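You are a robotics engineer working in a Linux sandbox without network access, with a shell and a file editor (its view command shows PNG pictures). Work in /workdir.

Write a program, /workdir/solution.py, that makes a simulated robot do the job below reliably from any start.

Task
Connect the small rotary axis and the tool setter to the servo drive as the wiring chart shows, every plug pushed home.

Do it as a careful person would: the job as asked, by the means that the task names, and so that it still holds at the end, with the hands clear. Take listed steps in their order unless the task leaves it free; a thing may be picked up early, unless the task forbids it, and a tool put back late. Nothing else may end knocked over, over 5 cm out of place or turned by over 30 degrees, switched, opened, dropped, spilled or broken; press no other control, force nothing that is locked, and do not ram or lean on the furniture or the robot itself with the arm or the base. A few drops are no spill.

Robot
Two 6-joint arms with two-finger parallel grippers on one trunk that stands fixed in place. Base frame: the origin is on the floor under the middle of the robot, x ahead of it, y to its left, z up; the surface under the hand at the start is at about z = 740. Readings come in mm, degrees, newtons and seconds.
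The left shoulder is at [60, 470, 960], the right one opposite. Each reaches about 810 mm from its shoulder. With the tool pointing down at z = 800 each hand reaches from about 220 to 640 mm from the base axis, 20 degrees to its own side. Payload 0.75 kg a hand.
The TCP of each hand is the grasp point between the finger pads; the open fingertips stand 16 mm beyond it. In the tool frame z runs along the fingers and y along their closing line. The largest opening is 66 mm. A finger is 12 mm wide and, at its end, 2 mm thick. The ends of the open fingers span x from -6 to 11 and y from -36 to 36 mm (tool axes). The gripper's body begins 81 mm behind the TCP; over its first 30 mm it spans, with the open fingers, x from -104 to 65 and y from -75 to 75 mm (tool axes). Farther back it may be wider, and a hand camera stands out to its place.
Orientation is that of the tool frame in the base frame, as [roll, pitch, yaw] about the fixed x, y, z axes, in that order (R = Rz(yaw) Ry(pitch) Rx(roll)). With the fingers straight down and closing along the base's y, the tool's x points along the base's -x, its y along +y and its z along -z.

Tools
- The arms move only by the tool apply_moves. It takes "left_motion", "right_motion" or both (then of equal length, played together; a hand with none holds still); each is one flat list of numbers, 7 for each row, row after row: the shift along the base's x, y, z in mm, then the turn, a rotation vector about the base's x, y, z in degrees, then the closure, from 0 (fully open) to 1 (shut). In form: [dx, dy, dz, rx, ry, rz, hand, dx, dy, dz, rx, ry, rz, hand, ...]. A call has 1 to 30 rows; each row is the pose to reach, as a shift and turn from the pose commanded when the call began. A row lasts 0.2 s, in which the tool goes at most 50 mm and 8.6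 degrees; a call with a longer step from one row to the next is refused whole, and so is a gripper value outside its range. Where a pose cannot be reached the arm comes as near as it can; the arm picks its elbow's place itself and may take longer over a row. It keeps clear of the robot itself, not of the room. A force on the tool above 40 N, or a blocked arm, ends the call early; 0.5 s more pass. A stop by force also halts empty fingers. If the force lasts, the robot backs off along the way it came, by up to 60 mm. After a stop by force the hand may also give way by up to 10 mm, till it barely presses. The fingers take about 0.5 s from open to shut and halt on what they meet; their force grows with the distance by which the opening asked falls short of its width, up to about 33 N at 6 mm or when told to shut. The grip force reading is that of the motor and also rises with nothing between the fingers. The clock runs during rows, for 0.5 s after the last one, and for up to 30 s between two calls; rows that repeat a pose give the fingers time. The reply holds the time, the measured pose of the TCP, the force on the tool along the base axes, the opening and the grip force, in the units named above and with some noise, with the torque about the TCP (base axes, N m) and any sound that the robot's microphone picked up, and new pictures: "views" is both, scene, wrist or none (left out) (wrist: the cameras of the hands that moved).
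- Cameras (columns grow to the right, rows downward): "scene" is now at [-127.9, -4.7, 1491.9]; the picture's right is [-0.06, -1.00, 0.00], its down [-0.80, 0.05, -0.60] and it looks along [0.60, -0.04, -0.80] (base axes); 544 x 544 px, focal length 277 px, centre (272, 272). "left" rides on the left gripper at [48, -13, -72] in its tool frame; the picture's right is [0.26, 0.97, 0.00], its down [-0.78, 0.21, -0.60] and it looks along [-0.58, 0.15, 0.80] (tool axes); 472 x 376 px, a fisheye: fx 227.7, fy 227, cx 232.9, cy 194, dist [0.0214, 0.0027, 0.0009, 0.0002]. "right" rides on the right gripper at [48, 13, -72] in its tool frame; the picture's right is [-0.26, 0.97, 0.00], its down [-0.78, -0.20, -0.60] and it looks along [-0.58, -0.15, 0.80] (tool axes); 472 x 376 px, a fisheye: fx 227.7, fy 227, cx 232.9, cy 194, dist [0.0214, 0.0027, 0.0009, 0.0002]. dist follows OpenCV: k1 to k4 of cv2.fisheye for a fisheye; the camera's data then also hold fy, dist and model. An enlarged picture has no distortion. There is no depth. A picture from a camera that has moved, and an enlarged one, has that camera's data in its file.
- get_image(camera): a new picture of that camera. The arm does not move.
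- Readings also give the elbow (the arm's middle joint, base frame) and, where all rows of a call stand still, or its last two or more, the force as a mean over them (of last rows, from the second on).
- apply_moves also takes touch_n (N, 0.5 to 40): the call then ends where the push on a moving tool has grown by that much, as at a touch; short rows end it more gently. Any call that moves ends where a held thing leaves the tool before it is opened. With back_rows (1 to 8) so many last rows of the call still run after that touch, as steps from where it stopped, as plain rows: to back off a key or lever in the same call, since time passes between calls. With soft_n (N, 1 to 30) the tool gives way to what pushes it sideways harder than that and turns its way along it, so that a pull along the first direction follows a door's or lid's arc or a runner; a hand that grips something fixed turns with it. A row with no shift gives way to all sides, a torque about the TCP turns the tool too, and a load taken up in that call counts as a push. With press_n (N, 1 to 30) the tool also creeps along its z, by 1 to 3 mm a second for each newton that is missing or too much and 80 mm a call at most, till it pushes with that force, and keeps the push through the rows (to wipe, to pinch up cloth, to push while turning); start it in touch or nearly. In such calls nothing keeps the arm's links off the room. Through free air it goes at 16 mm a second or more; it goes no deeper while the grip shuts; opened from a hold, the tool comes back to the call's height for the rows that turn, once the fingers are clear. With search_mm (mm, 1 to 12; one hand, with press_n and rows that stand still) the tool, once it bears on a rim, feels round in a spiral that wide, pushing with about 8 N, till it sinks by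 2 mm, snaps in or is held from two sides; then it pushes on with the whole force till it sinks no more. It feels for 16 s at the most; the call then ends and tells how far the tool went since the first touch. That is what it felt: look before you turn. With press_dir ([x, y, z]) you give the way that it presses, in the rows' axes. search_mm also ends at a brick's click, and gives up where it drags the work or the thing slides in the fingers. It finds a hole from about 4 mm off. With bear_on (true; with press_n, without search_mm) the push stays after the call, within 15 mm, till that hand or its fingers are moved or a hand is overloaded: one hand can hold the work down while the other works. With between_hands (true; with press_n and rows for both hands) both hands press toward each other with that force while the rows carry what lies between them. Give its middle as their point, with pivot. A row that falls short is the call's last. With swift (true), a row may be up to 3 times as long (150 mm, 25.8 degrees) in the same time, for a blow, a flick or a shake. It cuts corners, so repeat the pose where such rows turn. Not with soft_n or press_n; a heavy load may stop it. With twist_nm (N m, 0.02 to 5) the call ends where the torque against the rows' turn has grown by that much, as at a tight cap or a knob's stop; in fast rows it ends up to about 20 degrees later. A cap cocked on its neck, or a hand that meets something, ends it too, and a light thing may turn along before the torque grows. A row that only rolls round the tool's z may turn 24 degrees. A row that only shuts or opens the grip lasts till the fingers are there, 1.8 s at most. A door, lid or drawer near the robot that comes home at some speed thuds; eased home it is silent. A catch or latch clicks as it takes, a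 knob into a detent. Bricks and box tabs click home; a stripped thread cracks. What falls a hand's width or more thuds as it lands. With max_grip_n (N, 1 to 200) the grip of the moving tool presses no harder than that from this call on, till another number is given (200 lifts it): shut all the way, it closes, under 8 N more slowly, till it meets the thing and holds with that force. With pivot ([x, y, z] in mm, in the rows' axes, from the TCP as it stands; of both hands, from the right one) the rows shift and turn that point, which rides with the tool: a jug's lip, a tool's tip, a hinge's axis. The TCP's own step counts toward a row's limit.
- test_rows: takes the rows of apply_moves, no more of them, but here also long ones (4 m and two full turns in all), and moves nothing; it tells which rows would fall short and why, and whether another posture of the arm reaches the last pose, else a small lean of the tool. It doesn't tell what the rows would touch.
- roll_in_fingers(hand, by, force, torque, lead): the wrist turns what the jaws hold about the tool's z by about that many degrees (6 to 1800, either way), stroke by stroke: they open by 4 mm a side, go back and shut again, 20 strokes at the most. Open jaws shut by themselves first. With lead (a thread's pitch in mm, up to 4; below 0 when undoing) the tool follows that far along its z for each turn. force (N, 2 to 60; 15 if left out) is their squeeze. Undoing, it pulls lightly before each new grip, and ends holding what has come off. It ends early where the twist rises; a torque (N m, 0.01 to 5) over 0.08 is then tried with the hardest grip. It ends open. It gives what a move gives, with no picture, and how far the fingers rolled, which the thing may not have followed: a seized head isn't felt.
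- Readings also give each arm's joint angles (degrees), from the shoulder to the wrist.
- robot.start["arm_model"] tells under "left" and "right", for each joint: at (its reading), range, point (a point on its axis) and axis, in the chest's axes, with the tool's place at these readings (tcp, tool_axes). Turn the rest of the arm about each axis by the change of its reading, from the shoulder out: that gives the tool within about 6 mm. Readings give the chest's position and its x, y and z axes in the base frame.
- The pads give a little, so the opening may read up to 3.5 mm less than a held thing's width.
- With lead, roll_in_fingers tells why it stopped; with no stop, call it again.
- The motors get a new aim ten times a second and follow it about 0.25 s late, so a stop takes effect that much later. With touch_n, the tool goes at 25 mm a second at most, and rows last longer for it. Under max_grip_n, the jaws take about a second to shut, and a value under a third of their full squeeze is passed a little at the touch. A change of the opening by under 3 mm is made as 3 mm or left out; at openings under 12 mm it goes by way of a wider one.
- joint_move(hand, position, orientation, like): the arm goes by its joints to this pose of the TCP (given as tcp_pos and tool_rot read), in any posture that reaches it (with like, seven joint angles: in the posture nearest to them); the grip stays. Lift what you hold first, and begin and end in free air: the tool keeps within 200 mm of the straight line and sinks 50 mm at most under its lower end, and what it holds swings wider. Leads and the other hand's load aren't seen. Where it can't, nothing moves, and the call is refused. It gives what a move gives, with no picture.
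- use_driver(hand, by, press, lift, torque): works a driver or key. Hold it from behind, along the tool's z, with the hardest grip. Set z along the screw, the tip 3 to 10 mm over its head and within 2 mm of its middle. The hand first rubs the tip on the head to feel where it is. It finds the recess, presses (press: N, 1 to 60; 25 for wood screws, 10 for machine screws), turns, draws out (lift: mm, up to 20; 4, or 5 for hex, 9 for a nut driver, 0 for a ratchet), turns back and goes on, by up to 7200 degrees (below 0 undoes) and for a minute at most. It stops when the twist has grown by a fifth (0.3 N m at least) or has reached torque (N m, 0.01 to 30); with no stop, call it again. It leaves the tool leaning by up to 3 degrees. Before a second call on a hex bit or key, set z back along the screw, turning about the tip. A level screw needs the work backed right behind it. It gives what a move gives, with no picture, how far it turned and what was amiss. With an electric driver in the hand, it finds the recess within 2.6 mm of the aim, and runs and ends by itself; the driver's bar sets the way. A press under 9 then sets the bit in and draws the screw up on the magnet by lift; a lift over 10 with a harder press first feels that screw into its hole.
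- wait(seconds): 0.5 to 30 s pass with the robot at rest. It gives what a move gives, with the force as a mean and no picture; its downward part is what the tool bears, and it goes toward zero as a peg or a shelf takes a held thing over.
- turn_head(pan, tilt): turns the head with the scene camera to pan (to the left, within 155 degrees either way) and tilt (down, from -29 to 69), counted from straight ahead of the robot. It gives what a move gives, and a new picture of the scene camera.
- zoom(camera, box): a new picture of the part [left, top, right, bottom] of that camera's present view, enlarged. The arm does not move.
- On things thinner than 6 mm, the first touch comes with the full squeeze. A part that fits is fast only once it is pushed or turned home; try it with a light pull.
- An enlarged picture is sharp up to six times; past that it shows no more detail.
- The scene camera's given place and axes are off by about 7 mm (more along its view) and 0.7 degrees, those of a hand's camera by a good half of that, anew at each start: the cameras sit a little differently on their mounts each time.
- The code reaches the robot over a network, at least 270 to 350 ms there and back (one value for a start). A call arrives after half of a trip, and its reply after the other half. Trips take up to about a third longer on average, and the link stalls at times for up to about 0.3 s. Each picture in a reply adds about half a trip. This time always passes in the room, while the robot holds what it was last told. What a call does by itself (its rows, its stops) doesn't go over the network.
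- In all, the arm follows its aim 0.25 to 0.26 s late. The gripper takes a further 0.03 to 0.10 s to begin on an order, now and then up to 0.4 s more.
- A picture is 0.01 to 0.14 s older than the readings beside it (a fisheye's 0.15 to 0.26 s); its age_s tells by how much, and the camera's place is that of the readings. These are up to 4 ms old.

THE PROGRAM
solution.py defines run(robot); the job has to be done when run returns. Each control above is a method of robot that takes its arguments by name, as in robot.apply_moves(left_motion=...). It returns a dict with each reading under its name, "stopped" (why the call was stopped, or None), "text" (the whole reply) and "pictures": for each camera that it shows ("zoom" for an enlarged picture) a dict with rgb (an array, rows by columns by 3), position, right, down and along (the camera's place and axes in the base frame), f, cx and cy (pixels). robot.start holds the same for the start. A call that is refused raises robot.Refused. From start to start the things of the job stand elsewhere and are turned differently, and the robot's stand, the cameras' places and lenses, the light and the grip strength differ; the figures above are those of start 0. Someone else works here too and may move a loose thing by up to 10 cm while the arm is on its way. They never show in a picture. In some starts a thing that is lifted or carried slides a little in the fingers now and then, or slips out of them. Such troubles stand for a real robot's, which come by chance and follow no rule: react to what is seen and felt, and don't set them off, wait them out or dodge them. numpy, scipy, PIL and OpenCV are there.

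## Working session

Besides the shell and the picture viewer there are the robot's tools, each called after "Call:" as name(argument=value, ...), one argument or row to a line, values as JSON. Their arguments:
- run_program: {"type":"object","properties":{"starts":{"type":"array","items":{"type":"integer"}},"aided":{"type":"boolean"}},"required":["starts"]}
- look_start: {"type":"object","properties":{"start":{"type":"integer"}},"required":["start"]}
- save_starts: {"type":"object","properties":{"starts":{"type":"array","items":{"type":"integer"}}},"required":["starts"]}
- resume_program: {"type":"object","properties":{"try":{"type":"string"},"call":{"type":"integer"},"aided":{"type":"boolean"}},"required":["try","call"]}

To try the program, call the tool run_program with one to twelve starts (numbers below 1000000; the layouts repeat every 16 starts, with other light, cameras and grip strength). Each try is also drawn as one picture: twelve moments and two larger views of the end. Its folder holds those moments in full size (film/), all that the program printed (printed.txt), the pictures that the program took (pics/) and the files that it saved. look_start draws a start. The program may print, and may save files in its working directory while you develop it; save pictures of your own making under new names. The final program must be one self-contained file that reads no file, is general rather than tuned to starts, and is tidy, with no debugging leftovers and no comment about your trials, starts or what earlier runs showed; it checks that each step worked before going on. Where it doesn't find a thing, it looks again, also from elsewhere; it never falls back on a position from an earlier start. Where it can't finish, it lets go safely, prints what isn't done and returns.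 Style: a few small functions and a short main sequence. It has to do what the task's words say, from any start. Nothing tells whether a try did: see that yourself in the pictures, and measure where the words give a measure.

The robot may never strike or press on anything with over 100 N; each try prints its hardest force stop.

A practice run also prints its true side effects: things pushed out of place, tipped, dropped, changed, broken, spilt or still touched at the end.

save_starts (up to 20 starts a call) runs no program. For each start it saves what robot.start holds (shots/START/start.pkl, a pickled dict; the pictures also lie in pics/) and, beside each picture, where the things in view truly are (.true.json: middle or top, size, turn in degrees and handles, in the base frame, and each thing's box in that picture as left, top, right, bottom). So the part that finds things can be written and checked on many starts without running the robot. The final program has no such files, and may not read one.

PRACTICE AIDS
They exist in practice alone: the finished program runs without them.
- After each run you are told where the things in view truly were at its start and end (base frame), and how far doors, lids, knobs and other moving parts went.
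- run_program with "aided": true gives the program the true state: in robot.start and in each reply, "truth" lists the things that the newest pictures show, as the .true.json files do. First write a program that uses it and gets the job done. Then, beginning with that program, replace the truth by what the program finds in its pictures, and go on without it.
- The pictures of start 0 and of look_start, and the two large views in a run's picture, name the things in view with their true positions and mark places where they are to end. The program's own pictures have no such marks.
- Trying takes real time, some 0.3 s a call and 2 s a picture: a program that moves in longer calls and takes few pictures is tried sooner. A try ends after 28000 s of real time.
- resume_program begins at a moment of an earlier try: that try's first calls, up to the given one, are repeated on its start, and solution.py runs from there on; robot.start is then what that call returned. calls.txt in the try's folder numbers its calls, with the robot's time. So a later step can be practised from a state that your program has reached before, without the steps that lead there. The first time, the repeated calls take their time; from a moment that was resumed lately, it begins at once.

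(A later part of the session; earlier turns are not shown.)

Call:
run_program(
  starts=[17,19,24,26,28,29],
  aided=true,
)

```text
start 17: the program ran to its end; ended at 1086 s after 834 calls; force stops 0; side effects: none; picture: runs/022_start17/film.png
truly, at the start (base frame, mm): orange lead middle [235.0, 22.0, 743.0]; orange plug middle [234.0, 265.0, 748.0], turned 0.0 degrees; orange plug middle [237.0, -220.0, 748.0], turned 0.0 degrees; green lead middle [275.0, 109.0, 743.0]; green plug middle [271.0, 351.0, 748.0], turned 1.0 degrees; green plug middle [280.0, -134.0, 748.0], turned 1.0 degrees; blue lead middle [383.0, 130.0, 743.0]; blue plug middle [384.0, 373.0, 748.0], turned 0.0 degrees; blue plug middle [382.0, -112.0, 748.0], turned 0.0 degrees; yellow lead middle [390.0, 243.0, 746.0]; yellow plug middle [389.0, 87.0, 748.0], turned -2.0 degrees; wiring chart middle [675.0, -5.0, 873.0], turned -86.0 degrees; stepped top jaw middle [378.0, 545.0, 760.0], turned -4.0 degrees; stepped top jaw middle [293.0, 545.0, 760.0], turned 3.0 degrees; stepped top jaw middle [463.0, 545.0, 760.0], turned 9.0 degrees
truly, at the end (base frame, mm): orange lead middle [235.0, 22.0, 743.0]; orange plug middle [234.0, 265.0, 748.0], turned 0.0 degrees; orange plug middle [237.0, -220.0, 748.0], turned 0.0 degrees; green lead middle [355.0, -44.0, 758.0]; green plug middle [437.0, 137.0, 787.0], turned -84.0 degrees; green plug middle [436.0, -214.0, 787.0], turned 93.0 degrees; blue lead middle [391.0, 90.0, 755.0]; blue plug middle [437.0, 83.0, 788.0], turned -90.0 degrees; blue plug middle [393.0, -98.0, 749.0], turned -11.0 degrees; yellow lead middle [385.0, 267.0, 754.0]; yellow plug middle [437.0, 191.0, 788.0], turned 90.0 degrees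; stepped top jaw middle [293.0, 545.0, 760.0], turned 3.0 degrees; stepped top jaw middle [378.0, 545.0, 760.0], turned -4.0 degrees; rest pad middle [327.0, -627.0, 761.0], turned -90.0 degrees; locating pin middle [373.0, -627.0, 769.0], turned -90.0 degrees; master jaw middle [285.0, 630.0, 759.0], turned -6.0 degrees
the fingers did not get round the blue plug
the fingers did not get round the blue plug
the fingers did not get round the blue plug
the fingers did not get round the blue plug
the fingers did not get round the blue plug
the fingers did not get round the blue plug
the fingers did not get round the blue plug
the fingers did not get round the blue plug
the fingers did not get round the blue plug
the fingers did not get round the blue plug
the fingers did not get round the orange plug
the fingers did not get round the orange plug
the fingers did not get round the orange plug
the fingers did not get round the orange plug
the right hand was stopped on its way
the fingers did not get round the orange plug
the fingers did not get round the orange plug
the fingers did not get round the orange plug
the fingers did not get round the orange plug
the fingers did not get round the orange plug
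the fingers did not get round the orange plug
the fingers did not get round the orange plug
Not done: socket 4 from the left (orange), socket 5 from the left (blue), socket 6 from the left (orange)

start 19: the program ran to its end; ended at 553 s after 344 calls; force stops 0; side effects: none; picture: runs/022_start19/film.png
truly, at the start (base frame, mm): orange lead middle [301.0, 37.0, 743.0]; orange plug middle [304.0, 280.0, 748.0], turned -1.0 degrees; orange plug middle [298.0, -205.0, 748.0], turned -1.0 degrees; green lead middle [375.0, 20.0, 743.0]; green plug middle [361.0, 262.0, 748.0], turned 3.0 degrees; green plug middle [388.0, -223.0, 748.0], turned 3.0 degrees; blue lead middle [454.0, 61.0, 743.0]; blue plug middle [452.0, 303.0, 748.0], turned 0.0 degrees; blue plug middle [455.0, -182.0, 748.0], turned 0.0 degrees; yellow lead middle [498.0, 217.0, 744.0]; yellow plug middle [478.0, 50.0, 748.0], turned -3.0 degrees; stepped top jaw middle [393.0, 545.0, 760.0], turned 3.0 degrees; stepped top jaw middle [478.0, 545.0, 760.0], turned -4.0 degrees
truly, at the end (base frame, mm): orange lead middle [328.0, -148.0, 722.0]; orange plug middle [246.0, -143.0, 541.0], turned 44.0 degrees; orange plug middle [537.0, -161.0, 788.0], turned 88.0 degrees; green lead middle [450.0, -43.0, 766.0]; green plug middle [536.0, 137.0, 788.0], turned -90.0 degrees; green plug middle [537.0, -214.0, 788.0], turned 88.0 degrees; blue lead middle [421.0, 10.0, 758.0]; blue plug middle [537.0, 82.0, 788.0], turned -89.0 degrees; blue plug middle [537.0, -106.0, 788.0], turned -34.0 degrees; yellow lead middle [482.0, 255.0, 756.0]; yellow plug middle [537.0, 190.0, 789.0], turned 86.0 degrees; stepped top jaw middle [393.0, 545.0, 760.0], turned 3.0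 degrees; rest pad middle [427.0, -627.0, 761.0], turned -90.0 degrees; heel post middle [427.0, -669.0, 771.0], turned -90.0 degrees; master jaw middle [385.0, 630.0, 759.0], turned -6.0 degrees; locating pin middle [473.0, -627.0, 769.0], turned -90.0 degrees
the orange plug is not where it was
the orange plug is not where it was
the orange plug is not where it was
the orange plug is not where it was
the orange plug is not where it was
the orange plug is not where it was
the orange plug is not where it was
Not done: socket 4 from the left (orange)

start 24: the program ran to its end; ended at 928 s after 663 calls; force stops 0; side effects: none; picture: runs/022_start24/film.png
truly, at the start (base frame, mm): orange lead middle [277.0, 121.0, 743.0]; orange plug middle [266.0, 363.0, 748.0], turned 3.0 degrees; orange plug middle [287.0, -122.0, 748.0], turned 2.0 degrees; green lead middle [291.0, 12.0, 744.0]; green plug middle [327.0, 250.0, 748.0], turned -9.0 degrees; green plug middle [249.0, -225.0, 748.0], turned -6.0 degrees; blue lead middle [356.0, -28.0, 743.0]; blue plug middle [373.0, 214.0, 748.0], turned -4.0 degrees; blue plug middle [338.0, -270.0, 748.0], turned -4.0 degrees; yellow lead middle [462.0, 220.0, 744.0]; yellow plug middle [464.0, 55.0, 748.0], turned -6.0 degrees; stepped top jaw middle [343.0, 545.0, 760.0], turned 3.0 degrees; stepped top jaw middle [428.0, 545.0, 760.0], turned -4.0 degrees; wiring chart middle [731.0, -3.0, 873.0], turned -91.0 degrees; stepped top jaw middle [513.0, 545.0, 760.0], turned 9.0 degrees
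truly, at the end (base frame, mm): orange lead middle [377.0, -36.0, 760.0]; orange plug middle [487.0, 30.0, 788.0], turned -92.0 degrees; orange plug middle [487.0, -160.0, 788.0], turned 86.0 degrees; green lead middle [400.0, -40.0, 766.0]; green plug middle [487.0, 137.0, 788.0], turned -90.0 degrees; green plug middle [487.0, -214.0, 787.0], turned 94.0 degrees; blue lead middle [375.0, -12.0, 756.0]; blue plug middle [487.0, 83.0, 788.0], turned -89.0 degrees; blue plug middle [487.0, -106.0, 788.0], turned 91.0 degrees; yellow lead middle [464.0, 219.0, 744.0]; yellow plug middle [475.0, 54.0, 748.0], turned 0.0 degrees; stepped top jaw middle [343.0, 545.0, 760.0], turned 3.0 degrees; rest pad middle [377.0, -627.0, 761.0], turned -90.0 degrees; heel post middle [377.0, -669.0, 771.0], turned -90.0 degrees; locating pin middle [423.0, -627.0, 769.0], turned -90.0 degrees; stepped top jaw middle [428.0, 545.0, 760.0], turned -4.0 degrees
the right hand was stopped on its way
the fingers did not get round the yellow plug
the fingers did not get round the yellow plug
the fingers did not get round the yellow plug
the fingers did not get round the yellow plug
the fingers did not get round the yellow plug
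the fingers did not get round the yellow plug
the fingers did not get round the yellow plug
the fingers did not get round the yellow plug
the fingers did not get round the yellow plug
the fingers did not get round the yellow plug
the fingers did not get round the yellow plug
the fingers did not get round the yellow plug
the fingers did not get round the yellow plug
Not done: socket 1 from the left (yellow)

start 26: the program ran to its end; ended at 556 s after 339 calls; force stops 0; side effects: none; picture: runs/022_start26/film.png
truly, at the start (base frame, mm): orange lead middle [322.0, 172.0, 743.0]; orange plug middle [389.0, 405.0, 748.0], turned -16.0 degrees; orange plug middle [257.0, -61.0, 748.0], turned -15.0 degrees; green lead middle [326.0, 77.0, 744.0]; green plug middle [323.0, 318.0, 748.0], turned 8.0 degrees; green plug middle [321.0, -165.0, 748.0], turned 0.0 degrees; blue lead middle [418.0, 35.0, 743.0]; blue plug middle [456.0, 275.0, 748.0], turned -9.0 degrees; blue plug middle [381.0, -204.0, 748.0], turned -9.0 degrees; yellow lead middle [463.0, 261.0, 747.0]; yellow plug middle [480.0, 96.0, 748.0], turned 7.0 degrees; wiring chart middle [719.0, 60.0, 873.0], turned -91.0 degrees
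truly, at the end (base frame, mm): orange lead middle [394.0, 29.0, 760.0]; orange plug middle [487.0, 79.0, 789.0], turned -94.0 degrees; orange plug middle [487.0, -110.0, 788.0], turned 95.0 degrees; green lead middle [403.0, 12.0, 763.0]; green plug middle [487.0, 187.0, 789.0], turned -91.0 degrees; green plug middle [487.0, -164.0, 789.0], turned 85.0 degrees; blue lead middle [429.0, 114.0, 764.0]; blue plug middle [372.0, 209.0, 749.0], turned 56.0 degrees; blue plug middle [487.0, -56.0, 788.0], turned 105.0 degrees; yellow lead middle [431.0, 310.0, 752.0]; yellow plug middle [487.0, 241.0, 788.0], turned 93.0 degrees; rest pad middle [377.0, -577.0, 761.0], turned -90.0 degrees; heel post middle [377.0, -619.0, 771.0], turned -90.0 degrees; locating pin middle [423.0, -577.0, 769.0], turned -90.0 degrees; stepped top jaw middle [343.0, 595.0, 760.0], turned 3.0 degrees; stepped top jaw middle [428.0, 595.0, 760.0], turned -4.0 degrees
the blue plug is not where it was
the blue plug is not where it was
the blue plug is not where it was
the blue plug is not where it was
the blue plug is not where it was
the blue plug is not where it was
the blue plug is not where it was
Not done: socket 3 from the left (blue)

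start 28: the program ran to its end; ended at 675 s after 455 calls; force stops 5, the hardest at 50 N; side effects: none; picture: runs/022_start28/film.png
truly, at the start (base frame, mm): orange lead middle [242.0, 50.0, 743.0]; orange plug middle [239.0, 293.0, 748.0], turned 1.0 degrees; orange plug middle [245.0, -192.0, 748.0], turned 1.0 degrees; green lead middle [354.0, 156.0, 743.0]; green plug middle [369.0, 396.0, 748.0], turned -4.0 degrees; green plug middle [333.0, -84.0, 748.0], turned -4.0 degrees; blue lead middle [360.0, 70.0, 744.0]; blue plug middle [318.0, 307.0, 748.0], turned 11.0 degrees; blue plug middle [397.0, -168.0, 748.0], turned 10.0 degrees; yellow lead middle [470.0, 265.0, 744.0]; yellow plug middle [482.0, 99.0, 748.0], turned -2.0 degrees; stepped top jaw middle [428.0, 595.0, 760.0], turned -4.0 degrees; stepped top jaw middle [343.0, 595.0, 760.0], turned 3.0 degrees; wiring chart middle [730.0, 81.0, 873.0], turned -88.0 degrees; stepped top jaw middle [513.0, 596.0, 760.0], turned 9.0 degrees
truly, at the end (base frame, mm): orange lead middle [242.0, 50.0, 743.0]; orange plug middle [239.0, 293.0, 748.0], turned 1.0 degrees; orange plug middle [245.0, -192.0, 748.0], turned 1.0 degrees; green lead middle [373.0, 16.0, 758.0]; green plug middle [352.0, 255.0, 749.0], turned -10.0 degrees; green plug middle [487.0, -164.0, 789.0], turned 86.0 degrees; blue lead middle [355.0, 82.0, 751.0]; blue plug middle [317.0, 315.0, 749.0], turned 2.0 degrees; blue plug middle [487.0, -56.0, 788.0], turned 136.0 degrees; yellow lead middle [475.0, 261.0, 744.0]; yellow plug middle [493.0, 95.0, 748.0], turned 1.0 degrees; rest pad middle [377.0, -577.0, 761.0], turned -90.0 degrees; stepped top jaw middle [343.0, 595.0, 760.0], turned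 3.0 degrees; heel post middle [377.0, -619.0, 771.0], turned -90.0 degrees; locating pin middle [423.0, -577.0, 769.0], turned -90.0 degrees; stepped top jaw middle [428.0, 595.0, 760.0], turned -4.0 degrees
the fingers did not get round the orange plug
the fingers did not get round the orange plug
the fingers did not get round the orange plug
the fingers did not get round the orange plug
the fingers did not get round the orange plug
the fingers did not get round the orange plug
the fingers did not get round the orange plug
the fingers did not get round the yellow plug
the fingers did not get round the yellow plug
the fingers did not get round the yellow plug
the yellow plug is not where it was
the yellow plug is not where it was
Traceback (most recent call last):
  File "solution.py", line 955, in run
    try: _run(robot)  #DBG
         ~~~~^^^^^^^
  File "solution.py", line 943, in run
    work_on(socket, sockets, views, hands)
    ~~~~~~~^^^^^^^^^^^^^^^^^^^^^^^^^^^^^^^
  File "solution.py", line 895, in work_on
    return shift_plug(loose, *plan_shift(loose, socket, sockets, hands))
  File "solution.py", line 745, in shift_plug
    pick(grasp, loose.colour, loose.plug)
    ~~~~^^^^^^^^^^^^^^^^^^^^^^^^^^^^^^^^^
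  File "solution.py", line 710, in pick
    hand.go(position + [-40, 0, 110], axes)
    ~~~~~~~^^^^^^^^^^^^^^^^^^^^^^^^^^^^^^^^
  File "solution.py", line 147, in go
    self.move(position - self.position, turn_vector(axes @ self.axes.T), **options)
    ~~~~~~~~~^^^^^^^^^^^^^^^^^^^^^^^^^^^^^^^^^^^^^^^^^^^^^^^^^^^^^^^^^^^^^^^^^^^^^^
  File "solution.py", line 142, in move
    self.reading = self.listen(self.robot.apply_moves(**{self.name + '_motion': rows.ravel().tolist()}, **options))
                               ~~~~~~~~~~~~~~~~~~~~~~^^^^^^^^^^^^^^^^^^^^^^^^^^^^^^^^^^^^^^^^^^^^^^^^^^^^^^^^^^^^^
Refused: -1530.3425299365601 is not a number from -1500 to 1500

start 29: the program ran to its end; ended at 758 s after 459 calls; force stops 0; side effects: none; picture: runs/022_start29/film.png
truly, at the start (base frame, mm): orange lead middle [370.0, 92.0, 744.0]; orange plug middle [367.0, 327.0, 748.0], turned 4.0 degrees; orange plug middle [389.0, -137.0, 748.0], turned 5.0 degrees; green lead middle [314.0, 94.0, 743.0]; green plug middle [319.0, 336.0, 748.0], turned -1.0 degrees; green plug middle [310.0, -149.0, 748.0], turned -1.0 degrees; blue lead middle [358.0, 8.0, 744.0]; blue plug middle [363.0, 245.0, 748.0], turned 0.0 degrees; blue plug middle [350.0, -230.0, 748.0], turned 2.0 degrees; yellow lead middle [406.0, 236.0, 745.0]; yellow plug middle [416.0, 75.0, 748.0], turned 1.0 degrees
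truly, at the end (base frame, mm): orange lead middle [354.0, -20.0, 764.0]; orange plug middle [437.0, 29.0, 789.0], turned 89.0 degrees; orange plug middle [437.0, -160.0, 787.0], turned -84.0 degrees; green lead middle [292.0, -49.0, 751.0]; green plug middle [206.0, 177.0, 749.0], turned 10.0 degrees; green plug middle [436.0, -214.0, 788.0], turned 94.0 degrees; blue lead middle [354.0, -13.0, 761.0]; blue plug middle [437.0, 83.0, 788.0], turned 92.0 degrees; blue plug middle [437.0, -106.0, 789.0], turned 83.0 degrees; yellow lead middle [389.0, 280.0, 760.0]; yellow plug middle [436.0, 191.0, 789.0], turned -80.0 degrees; stepped top jaw middle [293.0, 545.0, 760.0], turned 3.0 degrees; stepped top jaw middle [378.0, 545.0, 760.0], turned -4.0 degrees; master jaw middle [285.0, 630.0, 759.0], turned -6.0 degrees; rest pad middle [327.0, -627.0, 761.0], turned -90.0 degrees; locating pin middle [373.0, -627.0, 769.0], turned -90.0 degrees
no loose green plug was found
no loose green plug was found
no loose green plug was found
no loose green plug was found
no loose green plug was found
no loose green plug was found
no loose green plug was found
Not done: socket 2 from the left (green)
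```

```bash
cd /workdir; grep -h 'PUSH\|INSPECT' runs/022*/log.txt | paste - - | tr -s ' ' | cut -c6-170; grep -h '  held' runs/022*/log.txt | awk '{print $NF}' | tr '\n' ' '
```

```text
green right clicked True steps 0 travel 15.10 most 0.40 pin [9.6 0.8 0.6] lever 29.60	INSPECT green right True 12.25
yellow left clicked True steps 0 travel 16.60 most 4.40 pin [9.5 0.3 0.7] lever 30.12	INSPECT yellow left True 10.50
blue left clicked True steps 7 travel 16.20 most 13.20 pin [9.9 0.4 0.3] lever 29.04	INSPECT blue left True 11.50
green left clicked True steps 0 travel 15.80 most 2.80 pin [9.4 0.6 0.4] lever 30.47	INSPECT green left True 11.25
blue right clicked True steps 0 travel 14.88 most 1.60 pin [8.4 1.1 1.9] lever 30.15	INSPECT blue right True 11.25
orange right clicked True steps 0 travel 15.40 most 2.70 pin [9.8 1.7 0.3] lever 33.18	INSPECT orange right True 11.25
green right clicked True steps 0 travel 16.99 most 3.10 pin [9.6 1.6 0.6] lever 31.86	INSPECT green right True 11.25
yellow left clicked True steps 0 travel 14.61 most 3.60 pin [8.1 0.6 1.1] lever 30.80	INSPECT yellow left True 10.75
blue left clicked True steps 0 travel 15.49 most 3.10 pin [9.6 0.8 0.1] lever 33.03	INSPECT blue left True 12.25
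green left clicked True steps 0 travel 14.10 most 1.00 pin [8.4 0.8 0.4] lever 29.13	INSPECT green left True 12.75
blue right clicked True steps 0 travel 14.71 most 1.40 pin [9.1 3.4 2. ] lever 33.22	INSPECT blue right True 11.00
orange right clicked True steps 0 travel 14.12 most 0.80 pin [8.2 4.2 1.2] lever 30.57	INSPECT orange right True 10.75
green right clicked True steps 0 travel 15.81 most 1.60 pin [9.8 4. 1.3] lever 32.65	INSPECT green right True 11.00
orange left clicked True steps 9 travel 17.70 most 19.40 pin [ 9.9 -0.3 0.4] lever 30.27	INSPECT orange left True 11.25
blue left clicked True steps 0 travel 16.09 most 2.20 pin [10.8 -0.1 -0.2] lever 30.31	INSPECT blue left True 11.25
green left clicked True steps 0 travel 16.81 most 3.00 pin [11.2 -0.2 0.1] lever 27.85	INSPECT green left True 11.25
blue right clicked True steps 0 travel 15.70 most 2.70 pin [9.7 1.7 1.5] lever 27.54	INSPECT blue right True 11.75
orange right clicked True steps 0 travel 15.79 most 1.30 pin [10.2 1.8 1. ] lever 27.56	INSPECT orange right True 11.75
green right clicked True steps 0 travel 16.60 most 2.10 pin [9.4 1.7 0.2] lever 28.82	INSPECT green right True 11.25
yellow left clicked True steps 0 travel 14.11 most 1.30 pin [8.3 1.2 0.7] lever 28.90	INSPECT yellow left True 11.75
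orange left clicked True steps 0 travel 16.41 most 2.30 pin [ 9.9 1.6 -0.1] lever 34.95	INSPECT orange left True 10.75
green left clicked True steps 6 travel 15.91 most 12.30 pin [10.5 1.8 -0.6] lever 30.48	INSPECT green left True 11.50
blue right clicked True steps 0 travel 14.69 most 1.80 pin [9.4 1.2 0.8] lever 29.76	INSPECT blue right True 11.25
green right clicked True steps 0 travel 15.60 most 1.90 pin [10.6 1.3 0.4] lever 27.90	INSPECT green right True 10.75
blue right clicked True steps 5 travel 15.60 most 15.70 pin [ 9.7 -0.5 -0.4] lever 30.85	INSPECT blue right True 11.50
orange right clicked True steps 6 travel 15.30 most 14.60 pin [ 9.2 -0.2 0.6] lever 31.48	INSPECT orange right True 11.00
green right clicked True steps 10 travel 14.61 most 12.60 pin [ 9. -0.2 -0.2] lever 32.95	INSPECT green right True 12.00
yellow left clicked True steps 0 travel 14.50 most 1.00 pin [9. 0. 0.2] lever 30.52	INSPECT yellow left True 11.75
orange left clicked True steps 0 travel 15.50 most 3.30 pin [9.3 0.3 0.5] lever 32.32	INSPECT orange left True 10.75
blue left clicked True steps 10 travel 16.59 most 19.10 pin [10.9 0.3 0. ] lever 29.43	INSPECT blue left True 11.75
22.60 23.30 23.10 23.60 33.00 33.20 33.50 33.80 33.60 32.50 28.60 29.10 29.00 29.20 28.70 28.70 29.00 33.70 33.30 33.40 32.50 32.60 33.20 27.40 26.90 33.30 33.10 33.10 33.40 32.90 32.90 
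```

```bash
cd /workdir; cat src/p1_base.py
```

```text
"""Wires the rotary axis and the tool setter to the servo drive as the wiring chart shows.

Lengths are in mm, angles in degrees and forces in N.
"""
from collections import namedtuple
from dataclasses import dataclass
from itertools import product

import cv2
import numpy as np
from scipy.optimize import least_squares, linear_sum_assignment
from scipy.spatial.transform import Rotation
import pickle, traceback  #DBG
np.set_printoptions(precision=1, suppress=True, linewidth=200)  #DBG
LOG, KEPT, ZOOMS = [], [], [0]  #DBG
def log(*a): LOG.append(' '.join(f'{x:.2f}' if isinstance(x, (float, np.floating)) else str(x) for x in a))  #DBG
def keep(name, view, *a): KEPT.append((name, view.number, view.position, *[tuple(x) if isinstance(x, tuple) else x for x in a]))  #DBG

TABLE_Z = 740
# A plug is measured along its axis from where the coloured body meets the metal collar.
BODY_RADIUS, BODY_END, BOOT_START, BOOT_END, COLLAR_END, PIN_END = 8.3, -23.2, -25.1, -36.8, 10.7, 22
SEATED = 11.7   # from the body of a plug that is home to the ring of its socket
RING_RADIUS, HOLE_RADIUS, SOCKET_PITCH, SOCKET_Z, BOX_TOP = 11.1, 4.8, 54, TABLE_Z + 46, TABLE_Z + 92
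HUES = {'yellow': (38, 75, 0.44), 'green': (95, 150, 0.36), 'blue': (203, 245, 0.33), 'orange': (5, 38, 0.55)}   # from, to, least saturation
TINTS = {'yellow': (.5, .5, -1), 'green': (-.3, 1, -.7), 'blue': (0, -1, 1), 'orange': (1, -.6, -.4)}
AHEAD, LEFT, UP = np.eye(3)
FULL_OPENING, WRIST_TO_TCP, ARM_LINK = 66, 200, 303
PAD = np.array([3.3, 0, 8.5])   # where the fingers hold a plug, in tool axes
CLOSE_UP, WIDE = [133, 65, 333, 265], [103, 0, 363, 260]   # parts of a hand camera's picture

Part = namedtuple('Part', 'point axis')   # a plug or a socket; the axis points the way a plug goes in
Loose = namedtuple('Loose', 'colour plug other_leads')


class Setback(Exception):
    """A step did not work."""


# ---------------------------------------------------------------- geometry

def unit(v):
    return v / np.linalg.norm(v, axis=-1, keepdims=True)


def length(v):
    return np.linalg.norm(v, axis=-1)


def across(v, axis):
    return v - np.multiply.outer(v @ axis, axis)


def level_axis(yaw):
    return np.array([np.cos(np.radians(yaw)), np.sin(np.radians(yaw)), 0])


def turn_between(a, b):
    """The smallest rotation that takes direction a to direction b."""
    normal = np.cross(a, b)
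    return Rotation.from_rotvec(unit(normal + 1e-12) * np.arctan2(length(normal), a @ b)).as_matrix()


def turn_vector(matrix):
    return Rotation.from_matrix(matrix).as_rotvec(degrees=True)


def attitude(axis, tilt, roll=0):
    """Tool axes for fingers that point down, close across the axis, lean along it by tilt and round it by roll."""
    side = unit(np.cross(UP, axis))
    lean = Rotation.from_euler('XY', [roll, 180 - tilt], degrees=True).as_matrix()
    return np.column_stack([axis, side, np.cross(axis, side)]) @ lean


# ---------------------------------------------------------------- cameras and hands

class View:
    """A picture with its camera, whose given place is corrected by a shift."""

    def __init__(self, picture, shift=0):
        self.rgb, self.focal = picture['rgb'], picture['f']
        self.position = np.array(picture['position']) + shift
        self.centre = np.array([picture['cx'], picture['cy']])
        self.axes = Rotation.from_matrix([picture['right'], picture['down'], picture['along']]).as_matrix()
        self.number = ZOOMS[0]  #DBG

    def project(self, points):
        local = (points - self.position) @ self.axes.T
        return self.centre + self.focal * local[..., :2] / local[..., 2:]

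    def scale(self, point):
        """Pixels to the mm at this point."""
        return self.focal / ((point - self.position) @ self.axes[2])

    def at_scale(self, pixel, scale):
        return self.position + np.append(pixel - self.centre, self.focal) @ self.axes / scale

    def at_height(self, pixel, z):
        ray = self.at_scale(pixel, 1) - self.position
        return self.position + ray * (z - self.position[2]) / ray[2]


class Head:
    def __init__(self, robot):
        self.robot, self.whole = robot, None

    def turn(self, pan):
        self.whole = View(self.robot.turn_head(pan=pan, tilt=50)['pictures']['scene'])

    def look(self, point, radius):
        """An enlarged picture of what lies round this point."""
        half = radius * self.whole.scale(point)
        middle = np.clip(self.whole.project(point), half, len(self.whole.rgb) - half)
        reply = self.robot.zoom(camera='scene', box=[round(v) for v in (*middle - half, *middle + half)])
        ZOOMS[0] += 1  #DBG
        return View(reply['pictures']['zoom'])


class Hand:
    """An arm with its gripper and camera. Its offset brings its readings into line with the scene camera."""

    def __init__(self, robot, name):
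        self.robot, self.name, self.side = robot, name, 1 if name == 'left' else -1
        self.shoulder = np.add(robot.start['chest position'], robot.start['arm_model'][name]['point'][1])
        self.opening, self.offset, self.camera_shift = FULL_OPENING, np.zeros(3), np.zeros(3)
        self.reading, self.clicked = robot.start, False
        self.held = None   # the plug between the fingers, in tool axes

    position = property(lambda self: self.reading[self.name + '_tcp_pos'] + self.offset)
    axes = property(lambda self: Rotation.from_euler('xyz', self.reading[self.name + '_tool_rot'], degrees=True).as_matrix())
    force = property(lambda self: np.array(self.reading[self.name + '_ft_force']))
    gap = property(lambda self: self.reading[self.name + '_finger_gap'])

    def listen(self, reply):
        self.clicked |= any(sound in reply['text'] for sound in ('snap', 'click'))
        return reply

    def move(self, shift, turn=(0, 0, 0), step=30, **options):
        """Shifts the commanded pose along a line and turns it by a rotation vector."""
        count = int(min(max(length(shift) / step, length(turn) / 7), 29)) + 1
        rows = np.linspace(0, [*shift, *turn, 0], count + 1)[1:]
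        rows[:, 6] = 1 - self.opening / FULL_OPENING
        self.reading = self.listen(self.robot.apply_moves(**{self.name + '_motion': rows.ravel().tolist()}, **options))
        text = self.reading['text'].split('\n'); log('   ', self.name[0], text[0], 'by', np.array(shift, float), np.array(turn, float), 'p', self.position, 'F', self.force, 'gap', self.gap, self.reading[self.name + '_gripper_force'], *[l[:90] for l in text if not l.startswith(('t:', 'left', 'right', 'chest', 'head', 'stops so'))])  #DBG

    def go(self, position, axes, **options):
        """Moves by as much as the measured pose is off this one."""
        self.move(position - self.position, turn_vector(axes @ self.axes.T), **options)

    def open_to(self, opening):
        self.opening = opening
        self.move((0, 0, 0))

    def lead_for(self, force):
        """How far the command must lie beyond a level push: the arm gives far more round its first joint than along itself."""
        arm = across(self.position - self.shoulder, UP)
        outward = force @ unit(arm)
        return outward * (0.4 * unit(arm) + 0.3 * UP) + 2 * (length(arm) / 650) ** 2 * (force - outward * unit(arm))

    def park(self):
        """Goes up and aside, out of the scene camera's way."""
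        place = self.shoulder + [220, 0, 100]
        if length(place - self.position) > 60:
            self.go(place, attitude(AHEAD, 0), step=40)

    def look(self, box):
        reply = self.listen(self.robot.zoom(camera=self.name, box=box))
        if 'heard' in reply['text']: log('    zoom', *[l for l in reply['text'].split('\n') if 'heard' in l])  #DBG
        ZOOMS[0] += 1  #DBG
        return View(reply['pictures']['zoom'], self.offset + self.axes @ self.camera_shift)

    def relative(self, part):
        return Part((part.point - self.position) @ self.axes, part.axis @ self.axes)

    def absolute(self, part):
        return Part(self.position + self.axes @ part.point, self.axes @ part.axis)


@dataclass
class Socket:
    point: np.ndarray
    axis: np.ndarray
    hand: Hand
    colour: str
    filled: bool = False   # a plug may stand in it
    home: bool = False
    tries: int = 0

    @property
    def seat(self):
        return Part(self.point - SEATED * self.axis, self.axis)
```

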